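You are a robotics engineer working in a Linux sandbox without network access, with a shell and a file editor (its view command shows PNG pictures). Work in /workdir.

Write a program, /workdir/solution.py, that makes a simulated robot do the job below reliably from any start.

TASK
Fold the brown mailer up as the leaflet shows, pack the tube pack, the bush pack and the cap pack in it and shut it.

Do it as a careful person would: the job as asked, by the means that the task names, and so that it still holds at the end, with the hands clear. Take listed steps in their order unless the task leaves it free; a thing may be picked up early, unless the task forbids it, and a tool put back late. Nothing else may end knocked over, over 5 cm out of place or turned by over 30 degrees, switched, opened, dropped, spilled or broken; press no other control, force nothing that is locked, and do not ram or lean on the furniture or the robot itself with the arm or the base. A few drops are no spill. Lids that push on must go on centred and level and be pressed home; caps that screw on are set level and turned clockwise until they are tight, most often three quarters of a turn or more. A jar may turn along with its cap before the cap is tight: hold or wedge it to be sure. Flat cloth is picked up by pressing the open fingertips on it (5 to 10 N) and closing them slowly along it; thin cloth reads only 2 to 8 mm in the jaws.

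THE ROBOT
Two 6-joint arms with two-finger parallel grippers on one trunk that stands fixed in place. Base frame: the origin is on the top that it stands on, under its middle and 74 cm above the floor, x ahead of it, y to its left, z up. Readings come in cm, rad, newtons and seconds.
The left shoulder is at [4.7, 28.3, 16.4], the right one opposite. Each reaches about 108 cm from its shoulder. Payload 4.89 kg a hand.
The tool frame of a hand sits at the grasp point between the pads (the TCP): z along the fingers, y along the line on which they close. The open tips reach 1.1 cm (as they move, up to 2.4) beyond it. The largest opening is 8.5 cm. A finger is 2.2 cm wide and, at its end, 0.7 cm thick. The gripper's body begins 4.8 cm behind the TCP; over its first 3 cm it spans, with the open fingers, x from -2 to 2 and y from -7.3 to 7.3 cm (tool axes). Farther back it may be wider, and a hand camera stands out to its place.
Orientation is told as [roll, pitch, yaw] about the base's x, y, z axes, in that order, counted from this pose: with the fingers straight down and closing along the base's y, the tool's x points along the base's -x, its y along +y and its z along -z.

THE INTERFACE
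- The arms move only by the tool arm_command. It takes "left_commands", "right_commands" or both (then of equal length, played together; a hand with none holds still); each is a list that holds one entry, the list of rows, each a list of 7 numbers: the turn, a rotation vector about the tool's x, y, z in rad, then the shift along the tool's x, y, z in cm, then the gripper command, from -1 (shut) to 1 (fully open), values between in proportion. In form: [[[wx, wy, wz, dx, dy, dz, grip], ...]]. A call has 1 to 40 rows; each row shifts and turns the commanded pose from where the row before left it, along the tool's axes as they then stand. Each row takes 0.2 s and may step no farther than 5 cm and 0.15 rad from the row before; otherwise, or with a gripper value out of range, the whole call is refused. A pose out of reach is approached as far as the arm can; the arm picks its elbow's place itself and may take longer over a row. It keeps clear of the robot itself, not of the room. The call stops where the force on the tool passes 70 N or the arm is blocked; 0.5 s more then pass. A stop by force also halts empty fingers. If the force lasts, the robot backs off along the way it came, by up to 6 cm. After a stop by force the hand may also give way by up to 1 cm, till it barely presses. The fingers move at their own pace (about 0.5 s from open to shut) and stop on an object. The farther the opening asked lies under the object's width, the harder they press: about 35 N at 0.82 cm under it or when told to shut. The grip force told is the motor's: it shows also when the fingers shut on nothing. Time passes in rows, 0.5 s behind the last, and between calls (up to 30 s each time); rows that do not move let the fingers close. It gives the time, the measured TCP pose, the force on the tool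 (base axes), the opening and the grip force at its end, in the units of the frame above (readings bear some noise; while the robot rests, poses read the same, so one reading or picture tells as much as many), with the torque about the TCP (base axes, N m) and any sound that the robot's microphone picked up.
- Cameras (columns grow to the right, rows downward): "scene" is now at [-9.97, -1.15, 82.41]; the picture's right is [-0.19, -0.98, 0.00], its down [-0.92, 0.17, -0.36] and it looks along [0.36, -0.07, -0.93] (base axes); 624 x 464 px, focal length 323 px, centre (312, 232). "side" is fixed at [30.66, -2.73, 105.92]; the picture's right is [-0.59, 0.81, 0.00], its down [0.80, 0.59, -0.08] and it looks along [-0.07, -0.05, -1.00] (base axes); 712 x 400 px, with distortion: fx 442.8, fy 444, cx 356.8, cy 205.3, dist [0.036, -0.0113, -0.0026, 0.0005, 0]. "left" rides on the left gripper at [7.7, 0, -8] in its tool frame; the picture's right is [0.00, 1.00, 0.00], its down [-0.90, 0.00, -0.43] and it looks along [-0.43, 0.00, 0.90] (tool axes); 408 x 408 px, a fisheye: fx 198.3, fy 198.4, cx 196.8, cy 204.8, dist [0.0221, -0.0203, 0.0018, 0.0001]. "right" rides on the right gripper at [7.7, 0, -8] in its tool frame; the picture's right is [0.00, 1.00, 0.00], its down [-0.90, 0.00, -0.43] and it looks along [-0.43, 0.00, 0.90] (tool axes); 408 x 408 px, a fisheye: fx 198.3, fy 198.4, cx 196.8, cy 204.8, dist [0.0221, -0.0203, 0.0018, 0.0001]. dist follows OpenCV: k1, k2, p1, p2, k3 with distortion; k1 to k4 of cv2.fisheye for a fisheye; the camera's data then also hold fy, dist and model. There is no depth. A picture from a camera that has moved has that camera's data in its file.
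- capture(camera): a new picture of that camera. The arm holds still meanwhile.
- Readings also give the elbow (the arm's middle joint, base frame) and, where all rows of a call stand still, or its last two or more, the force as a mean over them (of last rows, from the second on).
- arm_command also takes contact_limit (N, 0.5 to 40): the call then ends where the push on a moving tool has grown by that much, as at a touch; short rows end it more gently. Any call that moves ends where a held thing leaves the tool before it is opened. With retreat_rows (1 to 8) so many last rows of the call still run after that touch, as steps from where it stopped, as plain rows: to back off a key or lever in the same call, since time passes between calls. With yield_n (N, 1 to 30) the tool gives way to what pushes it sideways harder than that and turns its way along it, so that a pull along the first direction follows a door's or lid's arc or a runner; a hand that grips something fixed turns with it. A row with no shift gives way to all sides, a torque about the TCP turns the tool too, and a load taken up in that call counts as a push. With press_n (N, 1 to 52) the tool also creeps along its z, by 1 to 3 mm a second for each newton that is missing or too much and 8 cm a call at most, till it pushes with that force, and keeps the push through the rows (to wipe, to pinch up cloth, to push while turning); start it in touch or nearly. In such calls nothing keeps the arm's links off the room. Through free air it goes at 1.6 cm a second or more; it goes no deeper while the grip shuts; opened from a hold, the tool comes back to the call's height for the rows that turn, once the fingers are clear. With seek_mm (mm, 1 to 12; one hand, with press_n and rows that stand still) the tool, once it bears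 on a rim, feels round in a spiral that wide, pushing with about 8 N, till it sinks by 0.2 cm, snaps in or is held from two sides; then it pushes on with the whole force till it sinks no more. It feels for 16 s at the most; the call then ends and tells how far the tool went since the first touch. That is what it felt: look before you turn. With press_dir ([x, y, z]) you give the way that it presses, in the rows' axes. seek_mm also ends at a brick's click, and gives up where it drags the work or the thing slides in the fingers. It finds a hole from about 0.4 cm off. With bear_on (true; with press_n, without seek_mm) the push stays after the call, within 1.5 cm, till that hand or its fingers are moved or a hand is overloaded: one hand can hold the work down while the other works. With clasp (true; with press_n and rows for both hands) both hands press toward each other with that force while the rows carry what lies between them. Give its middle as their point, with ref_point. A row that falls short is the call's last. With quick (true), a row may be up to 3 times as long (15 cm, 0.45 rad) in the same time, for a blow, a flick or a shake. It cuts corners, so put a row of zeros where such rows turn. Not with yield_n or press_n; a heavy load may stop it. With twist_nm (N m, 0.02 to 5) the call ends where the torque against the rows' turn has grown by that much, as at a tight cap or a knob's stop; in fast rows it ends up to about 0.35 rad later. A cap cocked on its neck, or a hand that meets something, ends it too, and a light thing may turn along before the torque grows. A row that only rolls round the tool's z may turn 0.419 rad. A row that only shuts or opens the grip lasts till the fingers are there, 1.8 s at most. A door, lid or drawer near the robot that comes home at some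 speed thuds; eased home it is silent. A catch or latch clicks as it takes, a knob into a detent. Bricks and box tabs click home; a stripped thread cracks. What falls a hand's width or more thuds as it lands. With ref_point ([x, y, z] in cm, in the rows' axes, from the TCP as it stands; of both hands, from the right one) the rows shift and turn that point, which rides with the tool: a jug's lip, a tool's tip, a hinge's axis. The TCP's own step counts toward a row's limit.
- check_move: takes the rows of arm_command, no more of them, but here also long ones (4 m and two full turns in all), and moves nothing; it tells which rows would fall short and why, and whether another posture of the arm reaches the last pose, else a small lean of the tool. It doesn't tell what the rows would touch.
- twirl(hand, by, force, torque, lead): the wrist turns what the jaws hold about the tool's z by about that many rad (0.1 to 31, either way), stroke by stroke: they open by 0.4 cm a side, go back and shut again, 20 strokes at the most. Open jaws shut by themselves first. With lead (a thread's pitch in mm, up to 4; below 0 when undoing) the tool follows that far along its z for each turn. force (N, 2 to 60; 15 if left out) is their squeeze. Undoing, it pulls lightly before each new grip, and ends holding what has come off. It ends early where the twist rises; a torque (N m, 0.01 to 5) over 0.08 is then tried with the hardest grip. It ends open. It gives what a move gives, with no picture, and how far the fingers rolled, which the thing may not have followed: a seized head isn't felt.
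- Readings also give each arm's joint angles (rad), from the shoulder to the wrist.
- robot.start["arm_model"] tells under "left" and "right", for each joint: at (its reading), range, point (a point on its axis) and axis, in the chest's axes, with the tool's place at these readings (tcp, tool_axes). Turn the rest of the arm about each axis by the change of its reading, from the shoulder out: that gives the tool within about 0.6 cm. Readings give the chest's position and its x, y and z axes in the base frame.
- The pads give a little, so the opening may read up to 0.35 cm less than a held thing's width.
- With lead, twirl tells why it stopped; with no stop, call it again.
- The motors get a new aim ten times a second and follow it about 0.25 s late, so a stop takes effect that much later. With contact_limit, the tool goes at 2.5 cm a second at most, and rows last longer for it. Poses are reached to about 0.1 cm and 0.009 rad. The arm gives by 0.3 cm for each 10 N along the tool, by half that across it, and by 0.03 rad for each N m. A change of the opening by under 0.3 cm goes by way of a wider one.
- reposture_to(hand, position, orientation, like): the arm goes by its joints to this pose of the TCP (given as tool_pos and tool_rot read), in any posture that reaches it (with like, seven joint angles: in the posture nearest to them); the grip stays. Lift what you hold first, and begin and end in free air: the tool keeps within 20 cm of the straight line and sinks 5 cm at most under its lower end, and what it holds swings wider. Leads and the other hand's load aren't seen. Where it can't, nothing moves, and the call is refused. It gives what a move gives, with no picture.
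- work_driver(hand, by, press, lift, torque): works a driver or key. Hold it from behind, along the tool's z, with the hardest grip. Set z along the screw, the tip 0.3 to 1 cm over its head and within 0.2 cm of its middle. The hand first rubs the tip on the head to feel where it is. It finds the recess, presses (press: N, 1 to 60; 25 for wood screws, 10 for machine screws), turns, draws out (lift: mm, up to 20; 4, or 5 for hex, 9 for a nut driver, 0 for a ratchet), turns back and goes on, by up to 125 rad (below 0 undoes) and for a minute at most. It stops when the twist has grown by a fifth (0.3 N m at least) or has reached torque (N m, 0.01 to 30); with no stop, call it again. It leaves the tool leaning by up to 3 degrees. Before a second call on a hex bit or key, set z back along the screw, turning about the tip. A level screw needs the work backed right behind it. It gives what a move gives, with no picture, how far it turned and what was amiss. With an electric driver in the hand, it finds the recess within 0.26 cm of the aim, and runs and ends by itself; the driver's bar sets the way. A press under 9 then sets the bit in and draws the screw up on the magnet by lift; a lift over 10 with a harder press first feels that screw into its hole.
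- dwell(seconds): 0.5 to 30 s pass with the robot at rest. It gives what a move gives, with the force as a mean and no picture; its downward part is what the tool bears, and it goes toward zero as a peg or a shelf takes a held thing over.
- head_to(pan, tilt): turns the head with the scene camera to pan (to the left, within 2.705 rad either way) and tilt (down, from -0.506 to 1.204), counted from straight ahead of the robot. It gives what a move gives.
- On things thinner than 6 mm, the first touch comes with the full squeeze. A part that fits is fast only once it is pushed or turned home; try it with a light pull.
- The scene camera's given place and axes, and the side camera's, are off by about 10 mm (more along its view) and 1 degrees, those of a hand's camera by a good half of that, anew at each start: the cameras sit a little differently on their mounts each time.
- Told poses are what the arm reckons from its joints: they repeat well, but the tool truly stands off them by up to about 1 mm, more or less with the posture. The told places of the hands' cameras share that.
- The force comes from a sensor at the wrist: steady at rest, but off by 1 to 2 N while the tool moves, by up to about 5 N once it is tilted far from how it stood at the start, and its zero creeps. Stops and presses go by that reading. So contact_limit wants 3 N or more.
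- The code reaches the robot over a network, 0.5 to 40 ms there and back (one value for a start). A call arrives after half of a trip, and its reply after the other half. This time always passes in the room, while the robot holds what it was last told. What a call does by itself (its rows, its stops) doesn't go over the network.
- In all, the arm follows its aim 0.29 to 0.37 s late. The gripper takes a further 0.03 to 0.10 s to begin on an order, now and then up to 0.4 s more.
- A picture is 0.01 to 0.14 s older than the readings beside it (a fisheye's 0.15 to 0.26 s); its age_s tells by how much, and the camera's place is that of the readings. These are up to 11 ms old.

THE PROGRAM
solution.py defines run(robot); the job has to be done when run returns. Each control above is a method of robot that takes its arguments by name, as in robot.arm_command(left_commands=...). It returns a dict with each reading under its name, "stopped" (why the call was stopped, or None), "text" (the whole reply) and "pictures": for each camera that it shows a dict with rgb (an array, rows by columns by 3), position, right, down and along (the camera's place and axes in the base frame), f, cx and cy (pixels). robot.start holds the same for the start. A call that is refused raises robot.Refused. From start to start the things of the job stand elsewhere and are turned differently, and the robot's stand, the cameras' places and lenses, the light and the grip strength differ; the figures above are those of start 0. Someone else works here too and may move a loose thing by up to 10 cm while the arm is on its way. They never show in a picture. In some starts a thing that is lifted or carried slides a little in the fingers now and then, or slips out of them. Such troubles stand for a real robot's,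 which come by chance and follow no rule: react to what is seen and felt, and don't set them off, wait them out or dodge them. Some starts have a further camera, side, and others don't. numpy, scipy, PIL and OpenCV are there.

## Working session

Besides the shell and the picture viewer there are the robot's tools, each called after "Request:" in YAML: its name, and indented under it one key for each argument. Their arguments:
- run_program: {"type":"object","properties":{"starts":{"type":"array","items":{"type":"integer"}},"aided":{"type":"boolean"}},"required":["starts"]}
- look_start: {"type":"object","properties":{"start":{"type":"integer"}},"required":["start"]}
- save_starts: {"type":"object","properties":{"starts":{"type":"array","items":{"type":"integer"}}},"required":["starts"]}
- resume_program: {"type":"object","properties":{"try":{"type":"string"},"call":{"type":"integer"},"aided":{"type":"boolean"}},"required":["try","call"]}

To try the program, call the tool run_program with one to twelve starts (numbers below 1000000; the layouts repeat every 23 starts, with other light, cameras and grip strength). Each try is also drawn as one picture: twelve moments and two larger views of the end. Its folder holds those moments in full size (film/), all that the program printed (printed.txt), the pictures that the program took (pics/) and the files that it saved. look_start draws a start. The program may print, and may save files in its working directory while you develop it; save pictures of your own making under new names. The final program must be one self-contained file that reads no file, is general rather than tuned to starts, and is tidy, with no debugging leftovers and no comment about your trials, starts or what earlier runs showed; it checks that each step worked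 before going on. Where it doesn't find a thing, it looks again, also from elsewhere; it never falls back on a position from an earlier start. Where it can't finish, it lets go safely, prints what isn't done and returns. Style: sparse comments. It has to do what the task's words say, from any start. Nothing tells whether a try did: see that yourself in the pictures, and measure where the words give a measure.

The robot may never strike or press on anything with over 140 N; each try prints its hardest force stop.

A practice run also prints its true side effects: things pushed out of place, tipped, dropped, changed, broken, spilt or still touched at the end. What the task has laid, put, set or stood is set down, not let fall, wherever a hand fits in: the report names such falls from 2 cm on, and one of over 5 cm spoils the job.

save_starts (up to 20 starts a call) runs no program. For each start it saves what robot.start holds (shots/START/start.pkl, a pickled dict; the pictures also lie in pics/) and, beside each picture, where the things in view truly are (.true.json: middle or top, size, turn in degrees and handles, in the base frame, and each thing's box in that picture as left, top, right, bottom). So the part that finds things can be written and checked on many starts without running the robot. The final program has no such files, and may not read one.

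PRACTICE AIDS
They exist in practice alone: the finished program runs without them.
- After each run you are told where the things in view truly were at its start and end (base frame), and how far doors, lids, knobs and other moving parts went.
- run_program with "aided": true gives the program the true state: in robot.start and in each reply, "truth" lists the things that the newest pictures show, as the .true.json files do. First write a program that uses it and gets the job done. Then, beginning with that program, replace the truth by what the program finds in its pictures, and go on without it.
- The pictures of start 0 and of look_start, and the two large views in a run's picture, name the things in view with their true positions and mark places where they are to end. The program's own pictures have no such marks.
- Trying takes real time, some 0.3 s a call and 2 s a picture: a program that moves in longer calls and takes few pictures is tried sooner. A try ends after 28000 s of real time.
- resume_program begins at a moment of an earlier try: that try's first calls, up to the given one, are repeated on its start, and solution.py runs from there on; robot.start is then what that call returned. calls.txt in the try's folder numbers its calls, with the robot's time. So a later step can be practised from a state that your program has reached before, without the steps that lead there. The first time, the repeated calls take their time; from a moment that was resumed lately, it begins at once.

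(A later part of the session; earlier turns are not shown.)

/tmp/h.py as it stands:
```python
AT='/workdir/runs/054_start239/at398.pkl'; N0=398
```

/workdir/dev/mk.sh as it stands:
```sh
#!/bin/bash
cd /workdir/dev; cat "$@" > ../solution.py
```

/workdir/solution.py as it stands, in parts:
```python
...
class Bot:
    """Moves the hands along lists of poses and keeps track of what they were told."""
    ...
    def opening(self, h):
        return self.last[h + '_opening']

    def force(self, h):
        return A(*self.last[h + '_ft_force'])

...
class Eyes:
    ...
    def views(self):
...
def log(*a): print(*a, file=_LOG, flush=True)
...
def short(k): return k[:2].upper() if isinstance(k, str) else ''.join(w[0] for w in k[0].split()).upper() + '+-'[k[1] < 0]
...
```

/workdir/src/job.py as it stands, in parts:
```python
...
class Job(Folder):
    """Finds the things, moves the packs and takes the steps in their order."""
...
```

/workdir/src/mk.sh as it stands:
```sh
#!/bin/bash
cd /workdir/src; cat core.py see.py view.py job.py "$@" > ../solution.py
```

```bash
cd /workdir/src; cat see.py view.py; cat dev.py x1.py x5.py res.sh sum.sh
```

```text
# ---------------------------------------------------------------- shapes

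def blank():
    """Panels as name: (parent, point on the crease, direction away from it, outline).

    The origin is the middle of the base, u runs along the front wall and v towards the lid."""
    def both(half):
        return half + [(-u, v) for u, v in half[::-1]]

    ear = [(10, 6.25), (14.9, 6.25), (15.3, 6.7), (15.3, 10.7), (13, 12), (10, 12.2)]
    panels = {
        'base': (None, (0, 0), (0, 1), both([(10.33, -5.9), (10.33, 5.9)])),
        'front': ('base', (0, -5.9), (0, -1), both([(0.1, -11.2), (0.85, -11.55), (1.2, -12.4), (10, -12.4), (10, -5.9)])),
        'back': ('base', (0, 5.9), (0, 1), both([(10, 5.9), (10, 12.43)])),
        'lid': ('back', (0, 12.43), (0, 1), both([(9.2, 12.43), (9.2, 23.9)])),
        'tuck': ('lid', (0, 23.9), (0, 1), both([(8.6, 23.9), (8.6, 27.5), (8, 29.1), (6.4, 29.75)]))}
    inner = [(17.51, 5.55), (23.7, 5.25), (23.7, 4.1), (23.95, 4.1), (23.95, 2.2), (23.7, 2.2)]
    sides = {
        'front ear': ('front', 10, [(u, -v) for u, v in ear[::-1]]),
        'back ear': ('back', 10, ear),
        'outer': ('base', 10.33, [(10.33, -6), (16.83, -6), (16.83, 6), (10.33, 6)]),
        'top': ('outer', 16.83, [(16.83, -6), (17.51, -5.55), (17.51, 5.55), (16.83, 6)]),
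        'inner': ('top', 17.51, [(u, -v) for u, v in inner] + inner[::-1]),
        'wing': ('lid', 9.2, [(9.2, 12.85), (11, 13.4), (12.3, 14.5), (13.5, 16), (14.5, 17.5), (14.5, 21.4), (9.2, 23.2)])}
    for m, (name, (parent, hinge, outline)) in product((1, -1), sides.items()):
        parent = parent if parent in panels else (parent, m)
        panels[name, m] = parent, (m * hinge, 0), (m, 0), [(m * u, v) for u, v in outline][::m]
    return panels


class Shape:
    """Hinged flat panels. A state holds x, y, z, yaw and the angles of the creases."""

    def __init__(self, panels, thick, step):
        self.panels, self.thick = panels, thick
        rim, normal, along, fill, owner = [], [], [], [], []
        for i, (_, _, _, outline) in enumerate(panels.values()):
            P = np.array(outline, float)
            for a, b in zip(P, np.roll(P, -1, 0)):
                t, n = unit(b - a), max(1, round(np.linalg.norm(b - a) / step))
                for f in (0, *((np.arange(n) + 0.5) / n)):
                    rim.append((*(a + f * (b - a)), 0))
                    along.append((*t, 0))
                    normal.append((t[1], -t[0], 0) if f else (0, 0, 0))
                    owner.append(i)
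            fill += [(*(P.mean(0) + f * (p - P.mean(0))), 0, i) for p in P for f in (0.45, 0.85)]
        self.rim, self.normal, self.along, self.owner, self.fill = map(np.array, (rim, normal, along, owner, fill))

    def frames(self, state):
        F = {None: (rot(UP, state['yaw']), A(state['x'], state['y'], state.get('z', 0) + self.thick / 2))}
        for name, (parent, at, out, _) in self.panels.items():
            R, t = F[parent]
            Q, at = rot((out[1], -out[0], 0), state.get(name, 0)), A(*at, 0)
            F[name] = R @ Q, t + R @ (at - Q @ at)
        return [np.array(x[1:]) for x in zip(*F.values())]

    def place(self, state, points, owner):
        R, t = self.frames(state)
        return np.einsum('nij,...nj->...ni', R[owner], points) + t[owner]

    def faces(self):
        return np.array([self.rim + s * self.thick / 2 * UP for s in (-1, 1)])

    def mask(self, view, state):
        q = np.round(view.project(self.place(state, self.faces(), self.owner)).clip(-2000, 2000) * 8).astype(np.int32)
        mask = np.zeros(view.rgb.shape[:2], np.uint8)
        for i in range(len(self.panels)):
            low, high = np.ascontiguousarray(q[:, self.owner == i])
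            for polygon in (low, high, cv2.convexHull(np.vstack([low, high])) if len(self.panels) == 1 else high):
                cv2.fillPoly(mask, [polygon], 1, shift=3)
        return mask


def box(length, width, height):
    outline = [(a * length / 2, b * width / 2) for a, b in ((1, -1), (1, 1), (-1, 1), (-1, -1))]
    return Shape({'body': (None, (0, 0), (0, 1), outline)}, height, 0.4)


def finished(m):
    """The creases that are locked once side m is rolled over."""
    return {'front': 85, 'back': 85, **{(name, m): 90 for name in ('outer', 'top', 'inner', 'front ear', 'back ear')}}


MAILER = Shape(blank(), 0.3, 0.8)
PACKS = {'tube': (13.5, 3.4, 1.7), 'bush': (7.0, 4.2, 1.7), 'cap': (6.6, 4.2, 1.7)}


# ---------------------------------------------------------------- pictures

def sample(image, q):
    flat = q.reshape(-1, 2).astype(np.float32)
    flat = np.pad(flat, ((0, -len(flat) % 256), (0, 0))).reshape(-1, 256, 2)
    got = cv2.remap(image, flat, None, cv2.INTER_LINEAR, borderMode=cv2.BORDER_CONSTANT)
    return got.reshape(-1, *image.shape[2:])[:q.size // 2].reshape(*q.shape[:-1], *image.shape[2:])


class View:
    """A picture with its camera; mount is that camera's offset (cm, degrees) from where it is said to be."""

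    def __init__(self, name, picture, mount, robot_parts):
        self.name, self.mount = name, mount
        self.rgb = cv2.GaussianBlur(picture['rgb'].astype(np.float32), (0, 0), 0.7)
        self.eye, self.axes = A(*picture['position']), np.array([picture[k] for k in ('right', 'down', 'along')])
        self.f, self.centre = A(picture['f'], picture.get('fy', picture['f'])), A(picture['cx'], picture['cy']) - 0.5
        self.fisheye, self.dist = picture.get('model') == 'fisheye', np.resize([*picture.get('dist', ()), 0, 0, 0, 0, 0], 5)
        rows, cols = self.rgb.shape[:2]
        q = (np.stack(np.meshgrid(np.arange(0, cols, 4), np.arange(0, rows, 4)), -1) + 1.5 - self.centre) / self.f
        r = np.linalg.norm(q, axis=-1, keepdims=True) + 1e-9
        angle = r if self.fisheye else np.arctan(r)
        rays = np.concatenate([q / r * np.sin(angle), np.cos(angle)], -1).reshape(-1, 3) @ self.axes
        ends = self.eye + rays * (self.eye[2] / np.maximum(-rays[:, 2:], self.eye[2] / 200))
        parts = [c for c, gap in zip(robot_parts, gaps([(self.eye, self.eye, 0)], robot_parts)[0]) if gap > 1]
        clear = gaps([(self.eye, end, 0) for end in ends], parts).min(1) > 0.4
        whole = lambda cells: cv2.resize(cells.reshape(q.shape[:2]).astype(np.float32), (cols, rows)) > 0.9
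        self.clear = whole(clear & (r.ravel() < 1.03))
        self.table = self.clear & whole((np.abs(ends[:, 0] - 18) < 15) & (np.abs(ends[:, 1]) < 48) & (ends[:, 2] < 0.1))

    def project(self, P, mount=None):
        m = self.mount if mount is None else mount
        x, y, z = np.moveaxis(((P - self.eye) @ self.axes.T - m[:3]) @ Rot.from_rotvec(np.radians(m[3:])).as_matrix(), -1, 0)
        k = self.dist
        if self.fisheye:
            r = np.hypot(x, y) + 1e-9
            a = np.minimum(np.arctan2(r, z), 1.7)
            s = a * np.polyval([*k[3::-1], 1], a * a) / r
            x, y = x * s, y * s
        else:
            x, y = (np.clip(t / np.maximum(z, 0.1), -2, 2) for t in (x, y))
            r2 = np.minimum(x * x + y * y, 1.6)
            s = np.polyval([k[4], k[1], k[0], 1], r2)
            x, y = (x * s + 2 * k[2] * x * y + k[3] * (r2 + 2 * x * x), y * s + k[2] * (r2 + 2 * y * y) + 2 * k[3] * x * y)
        return np.stack([x, y], -1) * self.f + self.centre

    def grey(self):
        """Colour of the bare table."""
        seen = self.rgb[self.table]
        plain = seen[(np.ptp(seen, axis=1) < 0.27 * seen.max(1)) & (seen.sum(1) > 150)]
        return np.median(plain, 0) if len(plain) > 500 else None

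    def classify(self, grey):
        """Mark where the picture tells anything, how much it looks like card, and each pack's contrast and hue."""
        ramp = lambda x, a, b: np.clip((x - a) / (b - a), 0, 1).astype(np.float32)
        grow = lambda mask, n: cv2.dilate(mask.astype(np.uint8), np.ones((n, n), np.uint8)) > 0
        rgb = self.rgb / grey.astype(np.float32)
        light = rgb.mean(-1) + 0.01
        warm = (rgb[..., 0] - rgb[..., 2]) / (3 * light)
        self.known = (self.clear & ~grow((light < 0.4) & (np.abs(warm + 0.03) < 0.13) | (light < 0.1), 3)).astype(np.float32)
        blue, yellow, glow = -warm * light, (rgb[..., 1] - rgb[..., 2]) / 3, np.log(light.clip(0.5))
        self.card = ramp(warm, 0, 0.18) * ~grow(yellow > 0.22 * light, 5)
        self.goods = grow(np.maximum(blue, yellow) > 0.22 * light, 15 if self.fisheye else 5)
        self.tones = {'tube': (2.5 * ramp(blue, 0, 0.16), 2 * ramp(blue, 0.04, 0.1)),
                      'bush': (2 * ramp(yellow, 0, 0.3) + glow, 2.5 * ramp(yellow, 0.14, 0.21)),
                      'cap': (3.3 * glow - 2 * ramp(np.abs(warm), 0.08, 0.25), 3 * ramp(np.abs(warm - 0.04), 0.1, 0.06) - 1.8)}
        self.shaded = {**self.tones, 'tube': (2.5 * ramp(-warm, -0.03, 0.17), 2 * ramp(-warm, 0.03, 0.1))}

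    def edges(self, state, reach):
        """Points of the mailer's silhouette, their normals in the picture and where the edge is seen along those."""
        shape, faces = MAILER, MAILER.faces()
        P = shape.place(state, faces, shape.owner)
        q = self.project(P)
        n = (self.project(shape.place(state, faces[0] + 0.1 * shape.along, shape.owner)) - q[0]) @ [[0, 1], [-1, 0]]
        n /= np.linalg.norm(n, axis=1, keepdims=True) + 1e-9
        scale = np.linalg.norm(P[0] - self.eye, axis=1) / self.f[0]
        mask, found = shape.mask(self, state).astype(np.float32), []
        for out in (n, -n):
            face = (q * out).sum(-1).argmax(0)
            p = q[face, np.arange(len(n))]
            free = sample(mask, p + 2 * out) + sample(mask, p + 3.5 * out) < 0.2
            i = np.flatnonzero(free & shape.normal.any(1) & (sample(self.known, p) > 0.5) & (scale > 0.035))
            if not len(i):
                continue
            step = np.clip(reach / scale[i] / 16, 0.35, 2.5)[:, None]
            s = np.arange(-22, 23) * step
            line = p[i, None] + s[..., None] * out[i, None]
            ink, known = sample(self.card, line), sample(self.known, line) > 0.9
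            a, b, k = ink[:, 6:-6], ink[:, 7:-5], known[:, 1:-11] & known[:, 6:-6] & known[:, 12:]
            falls = (a >= 0.5) & (b < 0.5) & (ink[:, 1:-11] > 0.6) & (ink[:, 12:] < 0.4) & k
            where = s[:, 6:-6] + step * (a - 0.5) / np.maximum(a - b, 1e-6)
            where = where[np.arange(len(i)), np.where(falls, np.abs(where), 1e3).argmin(1)]
            i, where = i[falls.any(1)], where[falls.any(1)]
            found.append((i, face[i], out[i], (p[i] * out[i]).sum(1) + where, scale[i]))
        return [np.concatenate(x) for x in zip(*found)]


def fit(views, state, spread, reaches, mounts=None):
    """Move the free entries of a state (and the mounts) until the mailer's silhouette lies on the edges seen."""
    keys, mounts, faces = list(spread), mounts or {}, MAILER.faces()
    x = A(*(state.get(k, 0) for k in keys), *(m for mount in mounts.values() for m in mount))
    prior = np.r_[x[:len(keys)], np.zeros(6 * len(mounts))]
    sigma = A(*spread.values(), *(0.8 if camera == 'scene' else 0.45 for camera in mounts for _ in range(6)))
    unpack = lambda x: ({**state, **dict(zip(keys, x))}, dict(zip(mounts, x[len(keys):].reshape(-1, 6))))
    for reach in reaches:
        seen = [(v, e) for v in views if (e := v.edges(unpack(x)[0], reach)) and len(e[0])]
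        if not seen:
            return state

        def misses(x):
            now, mount = unpack(x)
            P = MAILER.place(now, faces, MAILER.owner)
            return np.concatenate([((v.project(P[face, i], mount.get(v.name)) * n).sum(1) - at) * scale
                                   for v, (i, face, n, at, scale) in seen])

        noise = np.concatenate([0.08 + 0.7 * e[4] for _, e in seen])
        r = misses(x)
        J = np.array([(misses(x + 0.01 * e) - r) / 0.01 for e in np.eye(len(x))]).T
        d = np.zeros(len(x))
        for _ in range(6):
            w = 0.25 / noise ** 2 / (1 + ((r + J @ d) / np.maximum(noise, reach / 3)) ** 2) ** 2
            H = J.T @ (w[:, None] * J) + np.diag(sigma ** -2)
            d = -np.linalg.solve(H, J.T @ (w * r) + (x - prior) / sigma ** 2)
        x = x + d
        for camera, mount in unpack(x)[1].items():
            mounts[camera][:] = mount
    return unpack(x)[0]


def grid(x, y, dx, dy, step):
    return np.stack(np.meshgrid(x + np.arange(-dx, dx + 0.01, step), y + np.arange(-dy, dy + 0.01, step), 0), -1).reshape(-1, 3)


def search(rate, cells, yaws):
    """The best rating over places and turns, and where it is."""
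    scores = np.array([rate(cells, rot(UP, yaw)) for yaw in yaws])
    turn, i = np.unravel_index(scores.argmax(), scores.shape)
    return scores.max(), dict(x=cells[i, 0], y=cells[i, 1], yaw=yaws[turn])


def overlap(views, state):
    """Area (cm2) of the mailer's silhouettes that looks like card, less the area that does not; and the area seen."""
    total = np.zeros(2)
    for v in views:
        mask = MAILER.mask(v, state) > 0
        pixel = (np.clip(np.linalg.norm(v.eye - (state['x'], state['y'], 3)), 20, 70) / v.f[0]) ** 2
        known = v.known[mask] * ~v.goods[mask]
        total += pixel * A(((2 * v.card[mask] - 1) * known).sum(), known.sum())
    return total


def track_mailer(views, state, unsure=(), mounts=None):
    """How well the mailer is seen, and its state refined from the expected one; the unsure creases may be at any angle."""
    pose, results = dict(x=3, y=3, yaw=8), []
    body = MAILER.place({**state, 'x': 0, 'y': 0, 'yaw': 0}, MAILER.fill[::2, :3], MAILER.fill[::2, 3].astype(int))
    locked = [k for m in (1, -1) if state.get(('top', m), 0) > 80 for k in finished(m)]
    aloft = ('lid', ('wing', 1), ('wing', -1)) if state.get('back', 0) > 45 and state.get('lid', 0) < 45 else ()
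    guesses = [(grid(24, 0, 22, 26, 1.7), np.arange(-180, 180, 7.5), ())]
    if 'x' in state:
        near = grid(state['x'], state['y'], 12, 12, 1.2), state['yaw'] + np.arange(-30, 31, 6), ()
        guesses[:0] = [(None, None, ())] + [(None, None, aloft)] * bool(aloft) + [near]

    def rate(cells, R):
        return sum(sample((2 * v.card - 1) * v.known, v.project(cells[:, None] + body @ R.T)) for v in views[:3]).sum(1)

    for cells, yaws, bent in guesses:
        now = {**state, **({} if cells is None else search(rate, cells, yaws)[1])}
        for key in (*unsure, *bent):
            now[key] = max(np.arange(0, 111, 7.5), key=lambda a: overlap(views, {**now, key: a})[0] - 0.08 * abs(a - state.get(key, 0)))
        loose = [k for k in list(MAILER.panels)[1:] if (now.get(k) or 'ear' in k[0] or k in aloft) and k not in locked]
        now = fit(views, now, {**pose, **dict.fromkeys(loose, 1.5)}, (2.5, 1.5), mounts)
        now = fit(views, now, {**pose, **dict.fromkeys(loose, 6)}, (1.2, 0.8, 0.5, 0.4), mounts)
        good, seen = overlap(views, now)
        results.append((good / (seen + 20) - 0.02 * len(results), now))
        if results[-1][0] > 0.8:
            break
    return max(results, key=lambda r: r[0])


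def rate_pack(name, views, x, y, z, dx, dy, step):
    """Rates places of a pack by its hue and by the contrast along each side of its top, in a map made of all views."""
    length, width, height = PACKS[name]
    corner, pixel = A(x - dx - 9, y - dy - 9), step / 2
    xy = corner + pixel * np.stack(np.meshgrid(np.arange((2 * dx + 18) / pixel), np.arange((2 * dy + 18) / pixel)), -1)
    total, weight = 0, 1e-3
    for v in views:
        layers = np.dstack([*(v.shaded if z else v.tones)[name], v.clear])
        top, foot = (sample(layers, v.project(np.insert(xy, 2, level, -1))) for level in (z + height, z))
        w = (top[..., 2] > 0.99) * (30 / np.hypot(np.linalg.norm(xy - v.eye[:2], axis=-1), v.eye[2])) ** 2
        beside = np.where(foot[..., 2] > 0.99, np.minimum(top[..., 0], foot[..., 0]), top[..., 0])
        total, weight = total + w[..., None] * np.dstack([top[..., 0], beside, top[..., 1:]]), weight + w[..., None]
    tone, beside, hue, seen = cv2.split(cv2.GaussianBlur(np.float32(total / weight), (0, 0), 0.7))
    along = np.linspace(-0.8, 0.8, 5 if step > 0.3 else 12)
    sides = np.array([[(a, b) if i else (b, a) for a in along] for i in (0, 1) for b in (-1, 1)])
    inset = np.where(np.abs(sides) == 1, sides, 0) * (0.15 + 0.6 * step)
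    sides = sides * (length / 2, width / 2)

    def rate(cells, R):
        read = lambda image, P: sample(image, (cells[:, None, None, :2] + P @ R[:2, :2].T - corner) / pixel)
        contrast = np.tanh(read(tone, sides - inset) - read(beside, sides + inset))
        contrast = (contrast * (0.3 + 0.7 * read(seen, sides + inset))).mean(-1)
        return (contrast.mean(-1) + contrast.min(-1)) / 2 * read(hue, 0.8 * sides).mean((1, 2)).clip(0, 1)
    return rate


def find_pack(name, views, near=None, dx=28, dy=68):
    """Pose of a pack lying on the table or in the mailer, or None."""
    x, y, z = (near['x'], near['y'], near['z']) if near else (18, 0, 0)
    match, pack = search(rate_pack(name, views, x, y, z, dx, dy, 0.7), grid(x, y, dx, dy, 0.7), np.arange(0, 180, 7.5))
    if match < (0.35 if z else 0.73 if name == 'cap' else 0.48):
        return None
    x, y, yaw = pack.values()
    _, pack = search(rate_pack(name, views, x, y, z, 1, 1, 0.15), grid(x, y, 1.2, 1.2, 0.15), yaw + np.arange(-12, 13, 1.5))
    return {**pack, 'z': z}


class Eyes:
    def __init__(self, robot, bot):
        self.robot, self.bot = robot, bot
        self.mounts = {camera: np.zeros(6) for camera in ('scene', 'left', 'right')}
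        self.greys = {}

    def views(self):
        self.bot.wait(0.5)
        parts = POST + [c for h in SIDE for c in capsules(h, self.bot.pose(h))]
        views = [View(c, self.robot.capture(camera=c)['pictures'][c], mount, parts) for c, mount in self.mounts.items()]
        for v in views:
            grey = v.grey()
            first = self.greys.setdefault(v.name, np.full(3, 115.0) if grey is None else grey)
            v.classify(first if grey is None else first * np.clip(grey.sum() / first.sum(), 0.75, 1.3))
        return views


# ---- development wrapper
import sys, pickle, time, traceback
_LOG = open('log.txt', 'w')
def log(*a): print(*a, file=_LOG, flush=True)
NAMES = {'front wall': 'front', 'back wall': 'back', 'lid': 'lid', 'tuck flap': 'tuck'}
for _s, _m in (('right', 1), ('left', -1)):
    for _a, _b in (('front ear', 'front ear'), ('back ear', 'back ear'), ('outer wall', 'outer'), ('wall top', 'top'), ('inner wall', 'inner'), ('lid wing', 'wing')): NAMES[_s + ' ' + _a] = (_b, _m)
def short(k): return k[:2].upper() if isinstance(k, str) else ''.join(w[0] for w in k[0].split()).upper() + '+-'[k[1] < 0]
def truth(r): return {t['name'].replace('brown mailer ', ''): t for t in r.get('truth', [])}
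def true_state(r):
    t = truth(r); s = {NAMES[k]: t[k]['now'] for k in NAMES if k in t}
    if 'brown mailer' in t: m = t['brown mailer']; s.update(x=m['centre'][0], y=m['centre'][1], yaw=m['yaw'])
    return s
class Count:
    def __init__(s, r): s._r = r; s.n = 0; s.start = r.start; s.Refused = r.Refused; s.known = {}; s.shown = {}
    def __getattr__(s, k):
        def f(**kw):
            s.n += 1; r = getattr(s._r, k)(**kw); s.reply = r; s.known.update(true_state(r))
            if r.get('stopped') and 'held thing' not in r['stopped']: log('   STOP', r['stopped'][:90])
            return r
        return f
    def news(s):
        out = ''
        if 'x' in s.known and any(abs(s.known[k] - s.shown.get(k, 999)) > t for k, t in (('x', 0.25), ('y', 0.25), ('yaw', 1.1))):
            out += '@%.1f,%.1f,%.0f ' % tuple(s.known[k] for k in ('x', 'y', 'yaw')); s.shown.update({k: s.known[k] for k in ('x', 'y', 'yaw')})
        for k in NAMES.values():
            if k in s.known and abs(s.known[k] - s.shown.get(k, 0)) > 2.5: out += '%s=%.0f ' % (short(k), s.known[k]); s.shown[k] = s.known[k]
        return out
def caller():
    f = sys._getframe(2)
    while f.f_code.co_name in ('go', 'move', '_move', 'both', '<lambda>', 'approach'): f = f.f_back
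    return '%s+%d' % (f.f_code.co_name, f.f_lineno - f.f_code.co_firstlineno)
_play = Bot.play
def _devplay(s, path, **kw):
    tag = caller()
    for h, P in path.items():
        o = other(h); ms = [margin(h, x, capsules(o, path[o][i] if o in path else s.cmd[o])) for i, x in enumerate(P)]
        if min(ms) < 0.3: log('   MARGIN', tag, h, int(np.argmin(ms)), len(P), round(min(ms), 1), np.round(P[int(np.argmin(ms))][0], 1))
    heard = s.heard
    try: _play(s, path, **kw)
    finally:
        msg = ''
        for h in path:
            e = s.pose(h)[0] - s.cmd[h][0]; f = s.force(h); msg += ' ' + h[0]
            if np.linalg.norm(e) > 0.25: msg += ' e' + ','.join('%.1f' % x for x in e)
            if np.linalg.norm(f) > 3: msg += ' F' + ','.join('%.0f' % x for x in f)
            if abs(s.opening(h) - (s.cmd[h][2] + 1) * 4.25) > 0.12: msg += ' op%.2f' % s.opening(h)
        if not QUIET: log('#%d' % s.robot.n, tag + msg, s.robot.news(), s.heard[len(heard):], '' if 'held thing' not in (s.last['stopped'] or '') else 'LEFT')
Bot.play = _devplay
QUIET = False
def run(robot):
    t0 = time.time()
    try: main(Count(robot))
    except Exception: log(''.join(traceback.format_exc().splitlines(True)[-9:]))
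    log('real', round(time.time() - t0))
_views = Eyes.views
K = [0]
def _devviews(s):
    s.bot.wait(0.5); pics = {}; seen = {}; things = {}; robot = s.robot
    class Keep:
        def capture(_, camera):
            r = robot.capture(camera=camera); pics[camera] = dict(r['pictures'][camera]); seen.update(true_state(r)); things.update(truth(r)); return r
    s.robot = Keep(); wait = s.bot.wait; s.bot.wait = lambda t: None
    try: V = _views(s)
    finally: s.robot = robot; s.bot.wait = wait
    robot.things.update(things); robot.seen = seen
    pickle.dump(dict(pics=pics, seen=seen, known=dict(robot.known), things=things, expect=dict(JOB.state), packs=dict(JOB.packs), clicks=dict(JOB.clicks), mounts=s.mounts, greys=s.greys, poses={h: s.bot.pose(h) for h in SIDE}, n=robot.n), open('look%02d.pkl' % K[0], 'wb')); K[0] += 1
    return V
Eyes.views = _devviews
_track = track_mailer
def track_mailer(views, state, unsure=(), mounts=None):
    match, s = _track(views, state, unsure, mounts); r = JOB.robot; T = r.known
    if len(views) > 1:
        if 'x' in T: msg = 'err %.2f,%.2f,%.1f ' % (s['x'] - T['x'], s['y'] - T['y'], wrap(s['yaw'] - T['yaw'])) + ' '.join('%s %.0f/%.0f' % (short(n), s.get(n, 0), T[n]) for n in r.seen if n not in ('x', 'y', 'yaw') and n[0] not in ('top',) and abs(s.get(n, 0) - T[n]) > 9)
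        else: msg = '%.1f,%.1f,%.0f' % placed(s)
        log('#%d look %d q%.2f' % (r.n, K[0] - 1, match), msg, ' '.join('?%s=%.0f' % (short(n), s[n]) for n in unsure), r.news())
    return match, s
_find = find_pack
def find_pack(name, views, *a):
    s = _find(name, views, *a); t = JOB.robot.things.get(name + ' pack')
    log('   find', name, K[0] - 1, s and '%.1f,%.1f,%.0f' % placed(s), s and t and 'err %.2f,%.2f,%.1f z%.1f' % (s['x'] - t['centre'][0], s['y'] - t['centre'][1], wrap(s['yaw'] - t['yaw'], 180), t['centre'][2]))
    return s
_stuck = Stuck.__init__
def _devstuck(s, *a): _stuck(s, *a); log('   STUCK', *a)
Stuck.__init__ = _devstuck
_plan = Job.plan_carry
def _devplan(s, name, *a):
    t = time.time(); p = _plan(s, name, *a); log('   plan', name, '%.0f,%.0f,%.0f' % placed(s.packs[name]), p and '%s c%d t%d a%d goal%s r%d %s gate%s' % (p[0], *p[1][1:4], np.round(placed(p[2]), 1).tolist(), p[3], list(p[5].values()), np.round(p[4][1][0][:2]).tolist()), '%.1fs' % (time.time() - t)); return p
Job.plan_carry = _devplan
_reaches = Bot.reaches
def _devreach(s, h, way):
    ok = _reaches(s, h, way)
    if not ok: log('   CHECK', s.robot.reply['text'][:150])
    return ok
Bot.reaches = _devreach
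_step = Job.step
def _devstep(s, words, action, done, *unsure):
    def act():
        pickle.dump(dict(state=s.state, packs=s.packs, clicks=s.clicks, mounts=s.eyes.mounts, greys=s.eyes.greys, holds=list(s.holds), cmd=s.bot.cmd, ground=getattr(s, 'ground', 0)), open('at%03d.pkl' % s.robot.n, 'wb'))
        log('== %s try %d #%d t=%.0f' % (words, s.retry, s.robot.n, s.bot.last.get('clock', 0))); action()
    _step(s, words, act, done, *unsure)
Job.step = _devstep
def main(robot):
    global JOB
    robot.things = {}; robot.seen = {}; JOB = Job(robot)
    try: JOB.run(); log('DONE t=%.0f' % JOB.bot.last['clock'])
    except Stuck: log('FAILED', JOB.todo); JOB.back_off()
def restore(robot, path):
    global JOB
    d = pickle.load(open(path, 'rb')); robot.things = truth(robot.start); robot.seen = {}; JOB = j = Job(robot)
    j.state, j.packs, j.clicks, j.ground, j.bot.cmd = d['state'], d['packs'], d['clicks'], d['ground'], d['cmd']
    j.eyes.mounts, j.eyes.greys = d['mounts'], d['greys']; j.survey = lambda: None
    for h in d['holds']: j.holds[h] = (lambda h=h: j.withdraw(h))
    for m in (1, -1):
        if j.clicks[m]: j.state.update(finished(m))
    j.out_of_way = lambda name: True; robot.n = N0
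    return j
def main(robot):
    j = restore(robot, AT)
    try: j.run(); log('DONE t=%.0f' % j.bot.last['clock'])
    except Stuck: log('FAILED', j.todo); j.back_off()
#!/bin/bash
# res.sh RUN NNN [extras]: build for resuming
cd /workdir/src; echo "AT='/workdir/runs/$1/at$2.pkl'; N0=$((10#$2))" > /tmp/h.py; ./mk.sh dev.py x1.py x5.py /tmp/h.py "${@:3}"
#!/bin/bash
# troubles of a batch: sum.sh 053
cd /workdir; for D in runs/$1_*; do echo "## ${D#runs/} $(grep -E '^(DONE|FAILED|real)' $D/log.txt | tr '\n' ' ')"; awk '/^==/{s=$0} !/MARGIN (survey|carry|lower|lift)/ && /STUCK|CHECK|MARGIN|Error|heard: thud|None|try [1-9]/ || (/STOP/ && !/changed by as much/){ if (s!=p) print "  " s; p=s; if ($0!~/^==/ && $0!=q) print "   " substr($0,1,110); q=$0}' $D/log.txt | head -${2:-7}; done
```

```bash
cd /workdir; cat dev/lk.py; python3 dev/lk.py 060_start247:39:s 060_start247:39:l 060_start247:39:r 060_start247:45:s 060_start247:45:l 060_start247:45:r; grep -h -A3 -E "fold_tuck\+11" runs/060_*/log.txt | grep look | cut -c1-150; grep -h -E "gently" runs/060_*/log.txt | grep -v '^ ' | head -30 | cut -c1-150
```

```text
import sys,pickle,numpy as np,cv2
# usage: lk.py run:look:cam ...
ims=[]
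for a in sys.argv[1:]:
    r,k,c=a.split(':'); d=pickle.load(open(f'/workdir/runs/{r}/look{int(k):02d}.pkl','rb'))
    im=d['pics'][{'s':'scene','l':'left','r':'right'}[c]]['rgb']; im=cv2.resize(im,(int(im.shape[1]*408/im.shape[0]),408))
    im=np.ascontiguousarray(im[:,(im.shape[1]-408)//2:][:,:408]); cv2.putText(im,a[4:],(4,14),0,0.5,(255,0,0),1); ims.append(im)
while len(ims)%4: ims.append(ims[0]*0)
cv2.imwrite('/workdir/pics/m.png',np.vstack([np.hstack(ims[i:i+4]) for i in range(0,len(ims),4)])[...,::-1])
#352 look 39 q0.87 err 0.05,-0.10,-0.4  ?TU=60 
#346 look 39 q0.87 err -0.10,0.11,-0.3 TU 15/61 ?TU=15 
#355 look 40 q0.87 err -0.11,0.10,-0.1 TU 8/62 ?TU=8 
#363 look 41 q0.87 err -0.11,0.11,-0.2 TU 60/76 ?TU=60 
#322 look 36 q0.85 err -0.11,-0.26,-0.5  ?TU=60 
#384 look 44 q0.88 err -0.01,-0.07,-0.2  ?TU=60 
#321 look 36 q0.86 err -0.20,-0.27,-0.1  ?TU=60 
#348 look 39 q0.88 err -0.09,0.10,-0.4  ?TU=60 
#352 look 40 q0.88 err 0.06,0.11,-0.6  ?TU=60 
#322 look 36 q0.88 err -0.14,-0.16,0.6  ?TU=60 
#431 look 49 q0.88 err -0.02,0.05,0.3  ?TU=60 
#315 look 35 q0.88 err -0.12,0.03,-1.1  ?TU=60 
#373 look 42 q0.85 err 0.03,-0.16,0.0  ?TU=60 
#377 gently+1 r F-4,-0,6 op7.64 LI=67 TU=97   
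#378 gently+1 r F-0,-0,4 LI=91 TU=88   
#388 gently+1 r op7.64 @18.3,0.0,91 BA=89 LI=65 TU=76   
#389 gently+1 r e-0.1,0.0,0.3 F-4,-2,12 op7.88 LI=84 TU=44   
#405 gently+1 r @18.3,-0.1,87 LI=70 TU=76   
#406 gently+1 r e-0.0,-0.1,0.4 F-3,-3,12 op7.84 LI=85 TU=41   
#422 gently+1 r T-=88   
#423 gently+1 r e0.1,-0.0,0.4 F-3,-3,11 op7.88 LI=85 TU=46 I+=94   
#439 gently+1 r   
#440 gently+1 r e0.0,-0.0,0.4 F-3,-3,11 op7.88 LI=85 TU=45   
#456 gently+1 r @18.1,-0.1,85 FR=90 LI=72 TU=74   
#457 gently+1 r e0.1,-0.0,0.4 F-3,-4,11 op7.80 LI=85 TU=53   
#473 gently+1 r   
#474 gently+1 r e-0.1,0.0,0.3 F-2,-2,11 op7.84 LI=85 TU=53   
#347 gently+1 r F-3,0,4 op7.62 @17.5,-0.1,90 LI=69 TU=96   
#348 gently+1 r F-0,-1,4 LI=92 TU=86   
#409 gently+1 r F-3,-0,5 LI=69 TU=96   
#410 gently+1 r F-0,-1,5 LI=92 TU=87 T+=82   
#346 gently+1 r F-3,-1,6 LI=71 TU=94   
#347 gently+1 r F0,-1,4 LI=94 TU=85 I+=94 T-=88   
#375 gently+1 r F-3,-1,4 op7.68 LI=70 TU=94   
#376 gently+1 r F-0,-0,4 op7.64 LI=93 TU=86 T-=88   
#377 gently+1 r F-4,-0,5 op7.63 LI=69 TU=95   
#378 gently+1 r F0,-1,4 LI=93 TU=86 I+=96 T-=88   
#348 gently+1 r F-4,-0,4 op7.68 LI=70 TU=95   
#349 gently+1 r F-0,-0,4 LI=92 TU=86 I+=94   
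#456 gently+1 r F-3,-1,5 @17.6,-0.1,91 LI=69 TU=95   
#457 gently+1 r F1,-1,4 LI=94 TU=85 T-=87   
#340 gently+1 r F-3,1,3 op7.68 LI=70 TU=95   
#341 gently+1 r F1,0,3 op7.62 LI=94 TU=85 I+=91 T-=90   
```

View /workdir/pics/m.png

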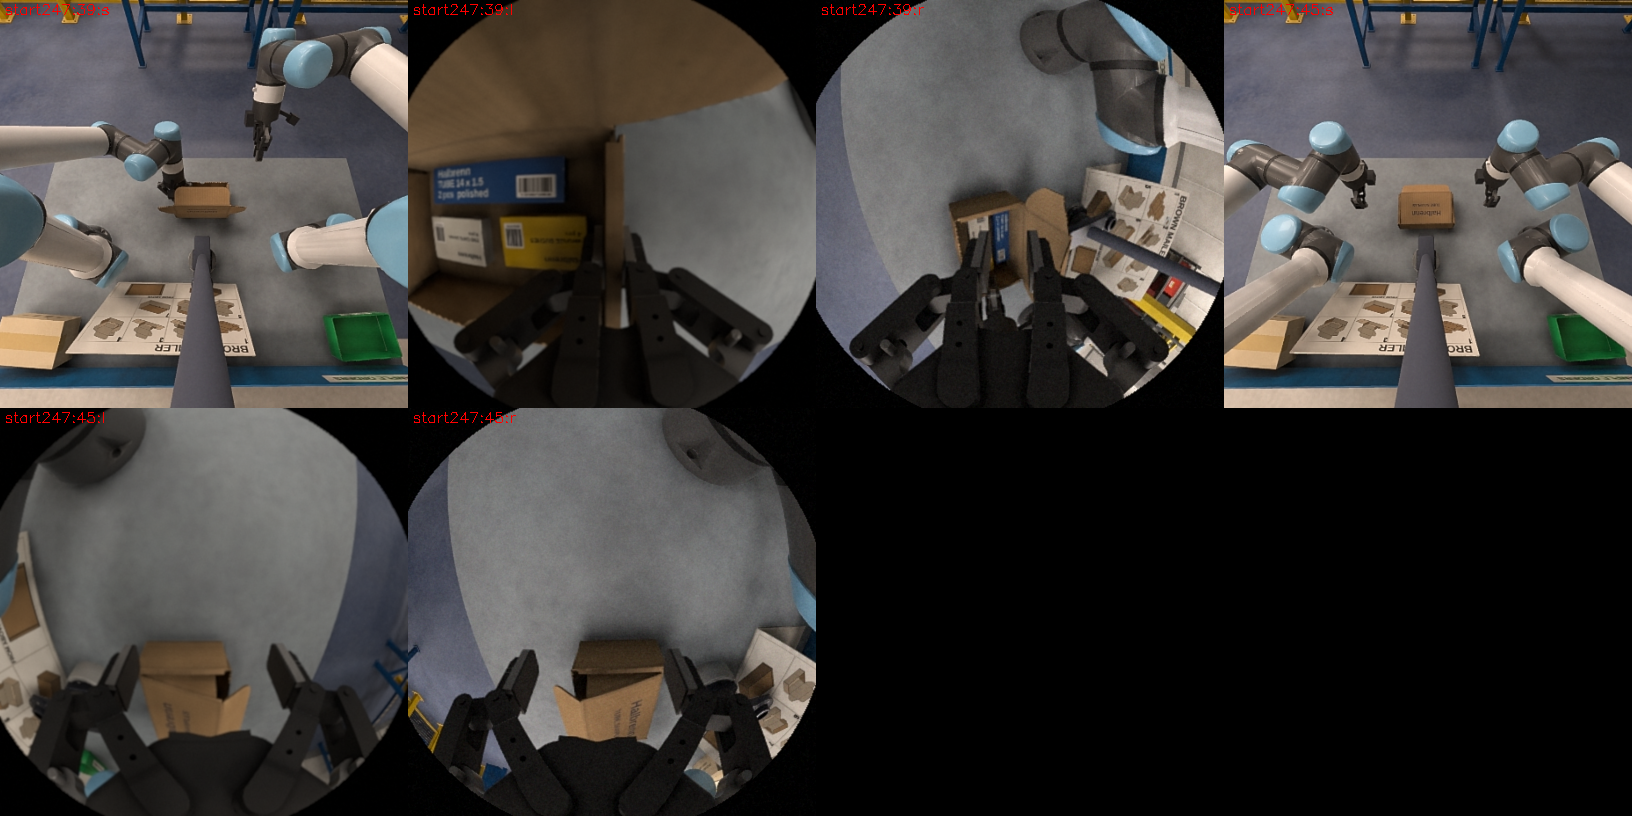

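```bash
cd /workdir; for r in 245 476 460 461; do echo "## $r"; awk '/== fold the tuck/,0' runs/060_start$r/log.txt | grep -E 'shut|gently|STOP|leave|fold_wings|look' | cut -c1-130; done; sed -n '380,392p' runs/060_start247/calls.txt | cut -c1-250; ls runs | grep 060
```

```text
## 245
#337 look 37 q0.84 err 0.08,-0.07,-0.2   
#344 look 38 q0.84 err 0.06,-0.09,0.2   
#352 look 39 q0.87 err 0.05,-0.10,-0.4  ?TU=60 
== fold the wings in and shut the lid try 0 #352 t=600
#357 look 40 q0.85 err 0.03,-0.19,0.1   
#359 fold_wings+20 l r   
#363 look 41 q0.82 err -0.13,0.08,0.1   
#364 fold_wings+21 l op0.29 r op0.33 W+=98 W-=95   
#365 fold_wings+26 l op0.29 r op0.33 @17.8,0.2,91   
#366 fold_wings+27 l F2,-2,2 op0.29 r F-2,1,5 op0.33 @17.3,0.1,91 W+=93 W-=90   
#367 leave+2 r BA=88 LI=48   
#368 shut+21 r   
#372 look 42 q0.92 err 0.44,-0.05,0.7   
#373 shut+22 r   
   STOP stopped in row 16 (right hand): the force on the tool changed by as much as was asked; the
#374 shut+23 r TU=65   
#375 leave+2 l W+=88   
#376 shut+27 l   
#377 gently+1 r F-4,-0,6 op7.64 LI=67 TU=97   
#378 gently+1 r F-0,-0,4 LI=91 TU=88   
#380 shut+34 r   
#381 shut+35 r l   
#385 look 43 q0.91 err 0.09,-0.12,0.7  ?LI=98 ?W+=90 ?W-=90 
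## 476
#358 look 40 q0.84 err 0.10,-0.02,-0.1   
#365 look 41 q0.82 err 0.10,-0.09,-0.2   
#373 look 42 q0.85 err 0.03,-0.16,0.0  ?TU=60 
== fold the wings in and shut the lid try 0 #373 t=653
#378 look 43 q0.83 err 0.12,-0.10,-0.6   
#380 fold_wings+20 l r   
#384 look 44 q0.80 err 0.16,0.06,-0.3   
#385 fold_wings+21 l op0.27 r op0.27 @30.1,0.1,90 TU=55 W+=97 W-=98   
#386 fold_wings+26 l op0.27 r op0.27 @18.0,0.0,90   
#387 fold_wings+27 l F2,2,8 op0.27 r F-1,1,4 op0.31 @17.6,0.0,90 W+=92 W-=92   
#388 leave+2 r LI=50 W-=88   
#389 shut+21 r   
#393 look 45 q0.90 err 0.23,-0.09,0.1   
#394 shut+22 r   
   STOP stopped in row 16 (right hand): the force on the tool changed by as much as was asked; the
#395 shut+23 r op7.14 TU=59   
#396 leave+2 l e0.4,-0.0,-0.1 TU=65 W+=88   
#397 shut+27 l   
#398 gently+1 r F-3,1,5 op7.64 BA=88 LI=69 TU=95   
#399 gently+1 r F0,2,4 LI=93 TU=86   
#401 shut+34 r   
#402 shut+35 r l   
#406 look 46 q0.89 err -0.02,-0.21,-0.6  ?LI=98 ?W+=90 ?W-=90 
## 460
## 461
#336 look 38 q0.85 err -0.03,0.16,-0.4   
#343 look 39 q0.84 err 0.06,0.12,-0.3   
#352 look 40 q0.88 err 0.06,0.11,-0.6  ?TU=60 
== fold the wings in and shut the lid try 0 #352 t=586
#357 look 41 q0.87 err 0.03,0.07,-0.5   
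#359 fold_wings+20 l r   
#363 look 42 q0.83 err -0.02,0.18,-0.6   
#364 fold_wings+21 l op0.27 r op0.32 @29.7,0.2,90 W+=98 W-=97   
#365 fold_wings+26 l op0.27 r op0.27 @17.8,0.1,91   
#366 fold_wings+27 l F2,4,4 op0.32 r F-3,2,8 op0.27 @17.5,0.0,91 W+=93 W-=92   
#367 leave+2 r BA=87 LI=49 W-=88   
#368 shut+21 r   
#372 look 43 q0.94 err -0.05,0.10,-0.8   
#373 shut+22 r   
   STOP stopped in row 18 (right hand): the force on the tool changed by as much as was asked; the
#374 shut+23 r TU=67   
#375 leave+2 l e0.3,0.0,-0.2 TU=70 W+=88   
#376 shut+27 l   
#377 gently+1 r F-4,-0,5 op7.63 LI=69 TU=95   
#378 gently+1 r F0,-1,4 LI=93 TU=86 I+=96 T-=88   
#380 shut+34 r   
#381 shut+35 r l   
#385 look 44 q0.92 err 0.01,0.20,-0.1  ?LI=98 ?W+=90 ?W-=90 
380 650.7 s dwell
381 650.7 s capture
382 650.9 s capture
383 651.0 s capture
384 652.1 s arm_command
385 655.7 s arm_command
386 658.6 s arm_command
387 663.3 s arm_command
388 668.5 s arm_command
389 671.9 s arm_command
390 680.5 s dwell
391 683.6 s arm_command
392 685.9 s arm_command
060_start245
060_start247
060_start249
060_start250
060_start251
060_start252
060_start460
060_start461
060_start463
060_start465
060_start467
060_start476
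```

```bash
cd /workdir/src; cat > x7.py <<'EOF'
_go = Bot.go
def _stepgo(s, h, way, **kw):
    if kw.get('contact_limit') == 15:
        for i, p in enumerate(way):
            _go(s, h, [p], **kw)
            k = s.robot.known
            log('   step', i, 'F', np.round(s.force(h), 1), 'op%.2f' % s.opening(h), {short(n): round(k[n], 1) for n in ('x', 'yaw', 'lid', 'tuck', 'back', 'front')})
            JOB.eyes.views()
        raise KeyError('enough')
    else: _go(s, h, way, **kw)
Bot.go = _stepgo
EOF
./res.sh 060_start247 363 x7.py; tail -5 ../solution.py
```

```text
            log('   step', i, 'F', np.round(s.force(h), 1), 'op%.2f' % s.opening(h), {short(n): round(k[n], 1) for n in ('x', 'yaw', 'lid', 'tuck', 'back', 'front')})
            JOB.eyes.views()
        raise KeyError('enough')
    else: _go(s, h, way, **kw)
Bot.go = _stepgo
```

Request:
resume_program:
  try: "060_start247"
  call: 363
  aided: true

```text
start 247: the program ran to its end; ended at 834 s after 157 calls; force stops 1, the hardest at 70 N; side effects: mailer lid is still touched; picture: runs/061_start247/film.png
truly, at the start (base frame, cm): brown mailer middle [25.8, -3.8, 0.2], turned 67.0 degrees; tube pack middle [29.8, -36.4, 0.9], turned 143.0 degrees; brown mailer inside top [25.4, -3.6, 0.3], turned 67.0 degrees; bush pack middle [35.4, 41.0, 0.9], turned 173.0 degrees; cap pack middle [17.9, 31.2, 0.9], turned -173.0 degrees; brown mailer front wall middle [34.2, -7.3, 0.2], turned to 0.0 degrees (shut 90.0, open 0.0); brown mailer right inner wall middle [33.8, 15.4, 0.2], turned to 0.0 degrees (shut 90.0, open 0.0)
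truly, at the end (base frame, cm): brown mailer middle [19.1, -0.1, 0.2], turned 93.0 degrees; tube pack middle [15.4, -0.6, 1.2], turned 92.0 degrees; brown mailer inside top [18.7, -0.1, 0.3], turned 93.0 degrees; bush pack middle [20.3, 5.5, 1.2], turned -87.0 degrees; cap pack middle [20.4, -4.4, 1.2], turned -88.0 degrees; brown mailer tuck flap middle [25.0, 0.2, 9.3], turned to 79.3 degrees (shut 90.0, open 0.0); brown mailer lid middle [18.2, -0.1, 9.1], turned to 66.4 degrees (shut 90.0, open 0.0); brown mailer right back ear middle [15.3, 9.8, 3.4], turned to 89.5 degrees (shut 90.0, open 0.0); brown mailer front wall middle [25.3, 0.2, 3.4], turned to 84.3 degrees (shut 90.0, open 0.0); brown mailer left lid wing middle [19.7, -9.4, 7.0], turned to 88.4 degrees (shut 90.0, open 0.0); brown mailer right inner wall middle [18.7, 9.5, 3.5], turned to 94.7 degrees (shut 90.0, open 0.0); brown mailer right wall top middle [18.7, 9.9, 6.7], turned to 84.6 degrees (shut 90.0, open 0.0); brown mailer back wall middle [13.1, -0.4, 3.4], turned to 87.9 degrees (shut 90.0, open 0.0); brown mailer right lid wing middle [18.8, 9.2, 7.0], turned to 88.5 degrees (shut 90.0, open 0.0); brown mailer right outer wall middle [18.7, 10.2, 3.4], turned to 89.6 degrees (shut 90.0, open 0.0); brown mailer left wall top middle [19.6, -10.1, 6.7], turned to 89.3 degrees (shut 90.0, open 0.0)
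truly, parts that move: brown mailer front wall turns from 90 (shut) to 0 (open) degrees: 0 at the start, -17.6 to 147 on the way, 84.3 at the end; brown mailer right inner wall turns from 90 (shut) to 0 (open) degrees: 0 at the start, 0 to 142.7 on the way, 94.7 at the end; brown mailer left front ear turns from 90 (shut) to 0 (open) degrees: -0 at the start, -24.8 to 148.7 on the way, 89.5 at the end; brown mailer right wall top turns from 90 (shut) to 0 (open) degrees: 0 at the start, -0.2 to 91.3 on the way, 84.6 at the end; brown mailer right outer wall turns from 90 (shut) to 0 (open) degrees: -0 at the start, -0.1 to 90.4 on the way, 89.6 at the end; brown mailer right back ear turns from 90 (shut) to 0 (open) degrees: 0 at the start, 0 to 129 on the way, 89.5 at the end; brown mailer left outer wall turns from 90 (shut) to 0 (open) degrees: -0 at the start, -1.9 to 90.4 on the way, 89.5 at the end; brown mailer left wall top turns from 90 (shut) to 0 (open) degrees: 0 at the start, -0.4 to 91.6 on the way, 89.3 at the end
```

```bash
cd /workdir; cut -c1-200 runs/061_start247/log.txt | head -60; grep -i -n "force" runs/061_start247/printed.txt runs/061_start247/calls.txt | head
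```

```text
== push the tube pack to the back try 0 #363 t=619
#364 _stepgo+8 l @23.1,0.6,90 FR=84 BA=84 FE+=90 O+=90 T+=86 I+=93 FE-=90 BE-=90 O-=90 T-=90 I-=90   
   STOP stopped in row 7 (left hand): the force on the tool changed by as much as was asked; the c
#365 _stepgo+8 l   
#366 _stepgo+8 l e0.2,-0.3,1.0 F-1,-9,25 op4.52 @20.2,0.4,89   
#367 _stepgo+8 l TU=75   
#368 _stepgo+8 l   
#372 look 0 q0.84 err 0.00,-0.03,0.1 TU 59/75  
   find tube 0 16.4,0.1,88 err 0.10,-0.13,-0.5 z1.2
== pack the bush pack try 0 #372 t=636
#373 _stepgo+8 l   
#377 look 1 q0.77 err 0.02,-0.06,0.4 TU 59/75  
#378 _stepgo+8 l   
   plan bush 31,4,92 left c0 t0 a0 goal[31.8, 24.0, 90.0] r0 [0, 0] gate[31.0, 4.0] 10.2s
#379 park+6 l r   
#381 _stepgo+8 l BE+=90   
#385 look 2 q0.80 err 0.08,0.06,0.3 TU 59/75  
   find bush 2 None None
   STUCK something has moved
#386 _stepgo+8 l   
#387 park+6 l r   
#391 look 3 q0.73 err 0.18,0.21,0.1 TU 59/75  
== pack the bush pack try 1 #391 t=670
#392 park+6 l r   
#393 square_up+4 l   
#397 look 4 q0.82 err 0.07,0.24,-0.0 TU 59/75  
#398 _stepgo+8 l   
#399 _stepgo+8 l op0.97 @20.3,0.7,89   
#400 _stepgo+8 l op0.97 @29.4,0.1,89   
#404 look 5 q0.85 err 0.03,0.08,-0.0 TU 59/75  
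#405 _stepgo+8 l   
#406 park+6 l r   
#407 _stepgo+8 l LI=-3 TU=112   
#411 look 6 q0.83 err -0.05,-0.07,0.3 TU 58/112  
   find bush 6 30.3,5.4,90 err -0.05,-0.12,1.0 z1.2
   find cap 6 30.0,-4.3,88 err 0.05,-0.02,-0.5 z1.2
== pack the tube pack try 0 #411 t=694
   plan tube 16,0,88 None 0.6s
   STUCK the tube pack is out of reach
#412 _stepgo+8 l TU=74   
#413 park+6 l r   
#417 look 7 q0.74 err 0.14,0.10,0.1 TU 58/74  
== pack the tube pack try 1 #417 t=702
   plan tube 16,0,88 None 0.9s
   STUCK the tube pack is out of reach
#418 park+6 l r   
#422 look 8 q0.74 err 0.16,0.10,0.1 TU 58/74  
== pack the tube pack try 2 #422 t=707
   plan tube 16,0,88 None 1.0s
   STUCK the tube pack is out of reach
#423 park+6 l r   
#427 look 9 q0.73 err 0.15,0.10,0.0 TU 58/74  
== pack the tube pack try 3 #427 t=712
   plan tube 16,0,88 right c0 t0 a0 goal[29.8, 0.2, 269.0] r4 [0, 0] gate[16.0, 0.0] 4.3s
#428 park+6 l r   
   STOP stopped in row 18 (right hand): the force on the tool passed its limit at 70 N (the readin
   STUCK a hand was blocked
#430 _stepgo+8 r TU=77   
#431 _stepgo+8 r   
#432 park+6 l r   
```

```bash
cd /workdir/src; cat > res.sh <<'EOF'
#!/bin/bash
# res.sh RUN NNN [extras]: build for resuming
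cd /workdir/src; W=$(grep -E "^== .* #$((10#$2)) " ../runs/$1/log.txt | tail -1 | sed -E 's/^== (.*) try .*/\1/')
echo "AT='/workdir/runs/$1/at$2.pkl'; N0=$((10#$2)); FROM=['$W']" > /tmp/h.py; cat /tmp/h.py; ./mk.sh dev.py x1.py x5.py /tmp/h.py "${@:3}"
EOF
cat >> x5.py <<'EOF'
_step5 = Job.step
def _skipstep(s, words, *a):
    if FROM and words != FROM[0]: return
    FROM.clear(); _step5(s, words, *a)
Job.step = _skipstep
EOF
./res.sh 060_start247 363 x7.py
```

```text
AT='/workdir/runs/060_start247/at363.pkl'; N0=363; FROM=['fold the wings in and shut the lid']
```

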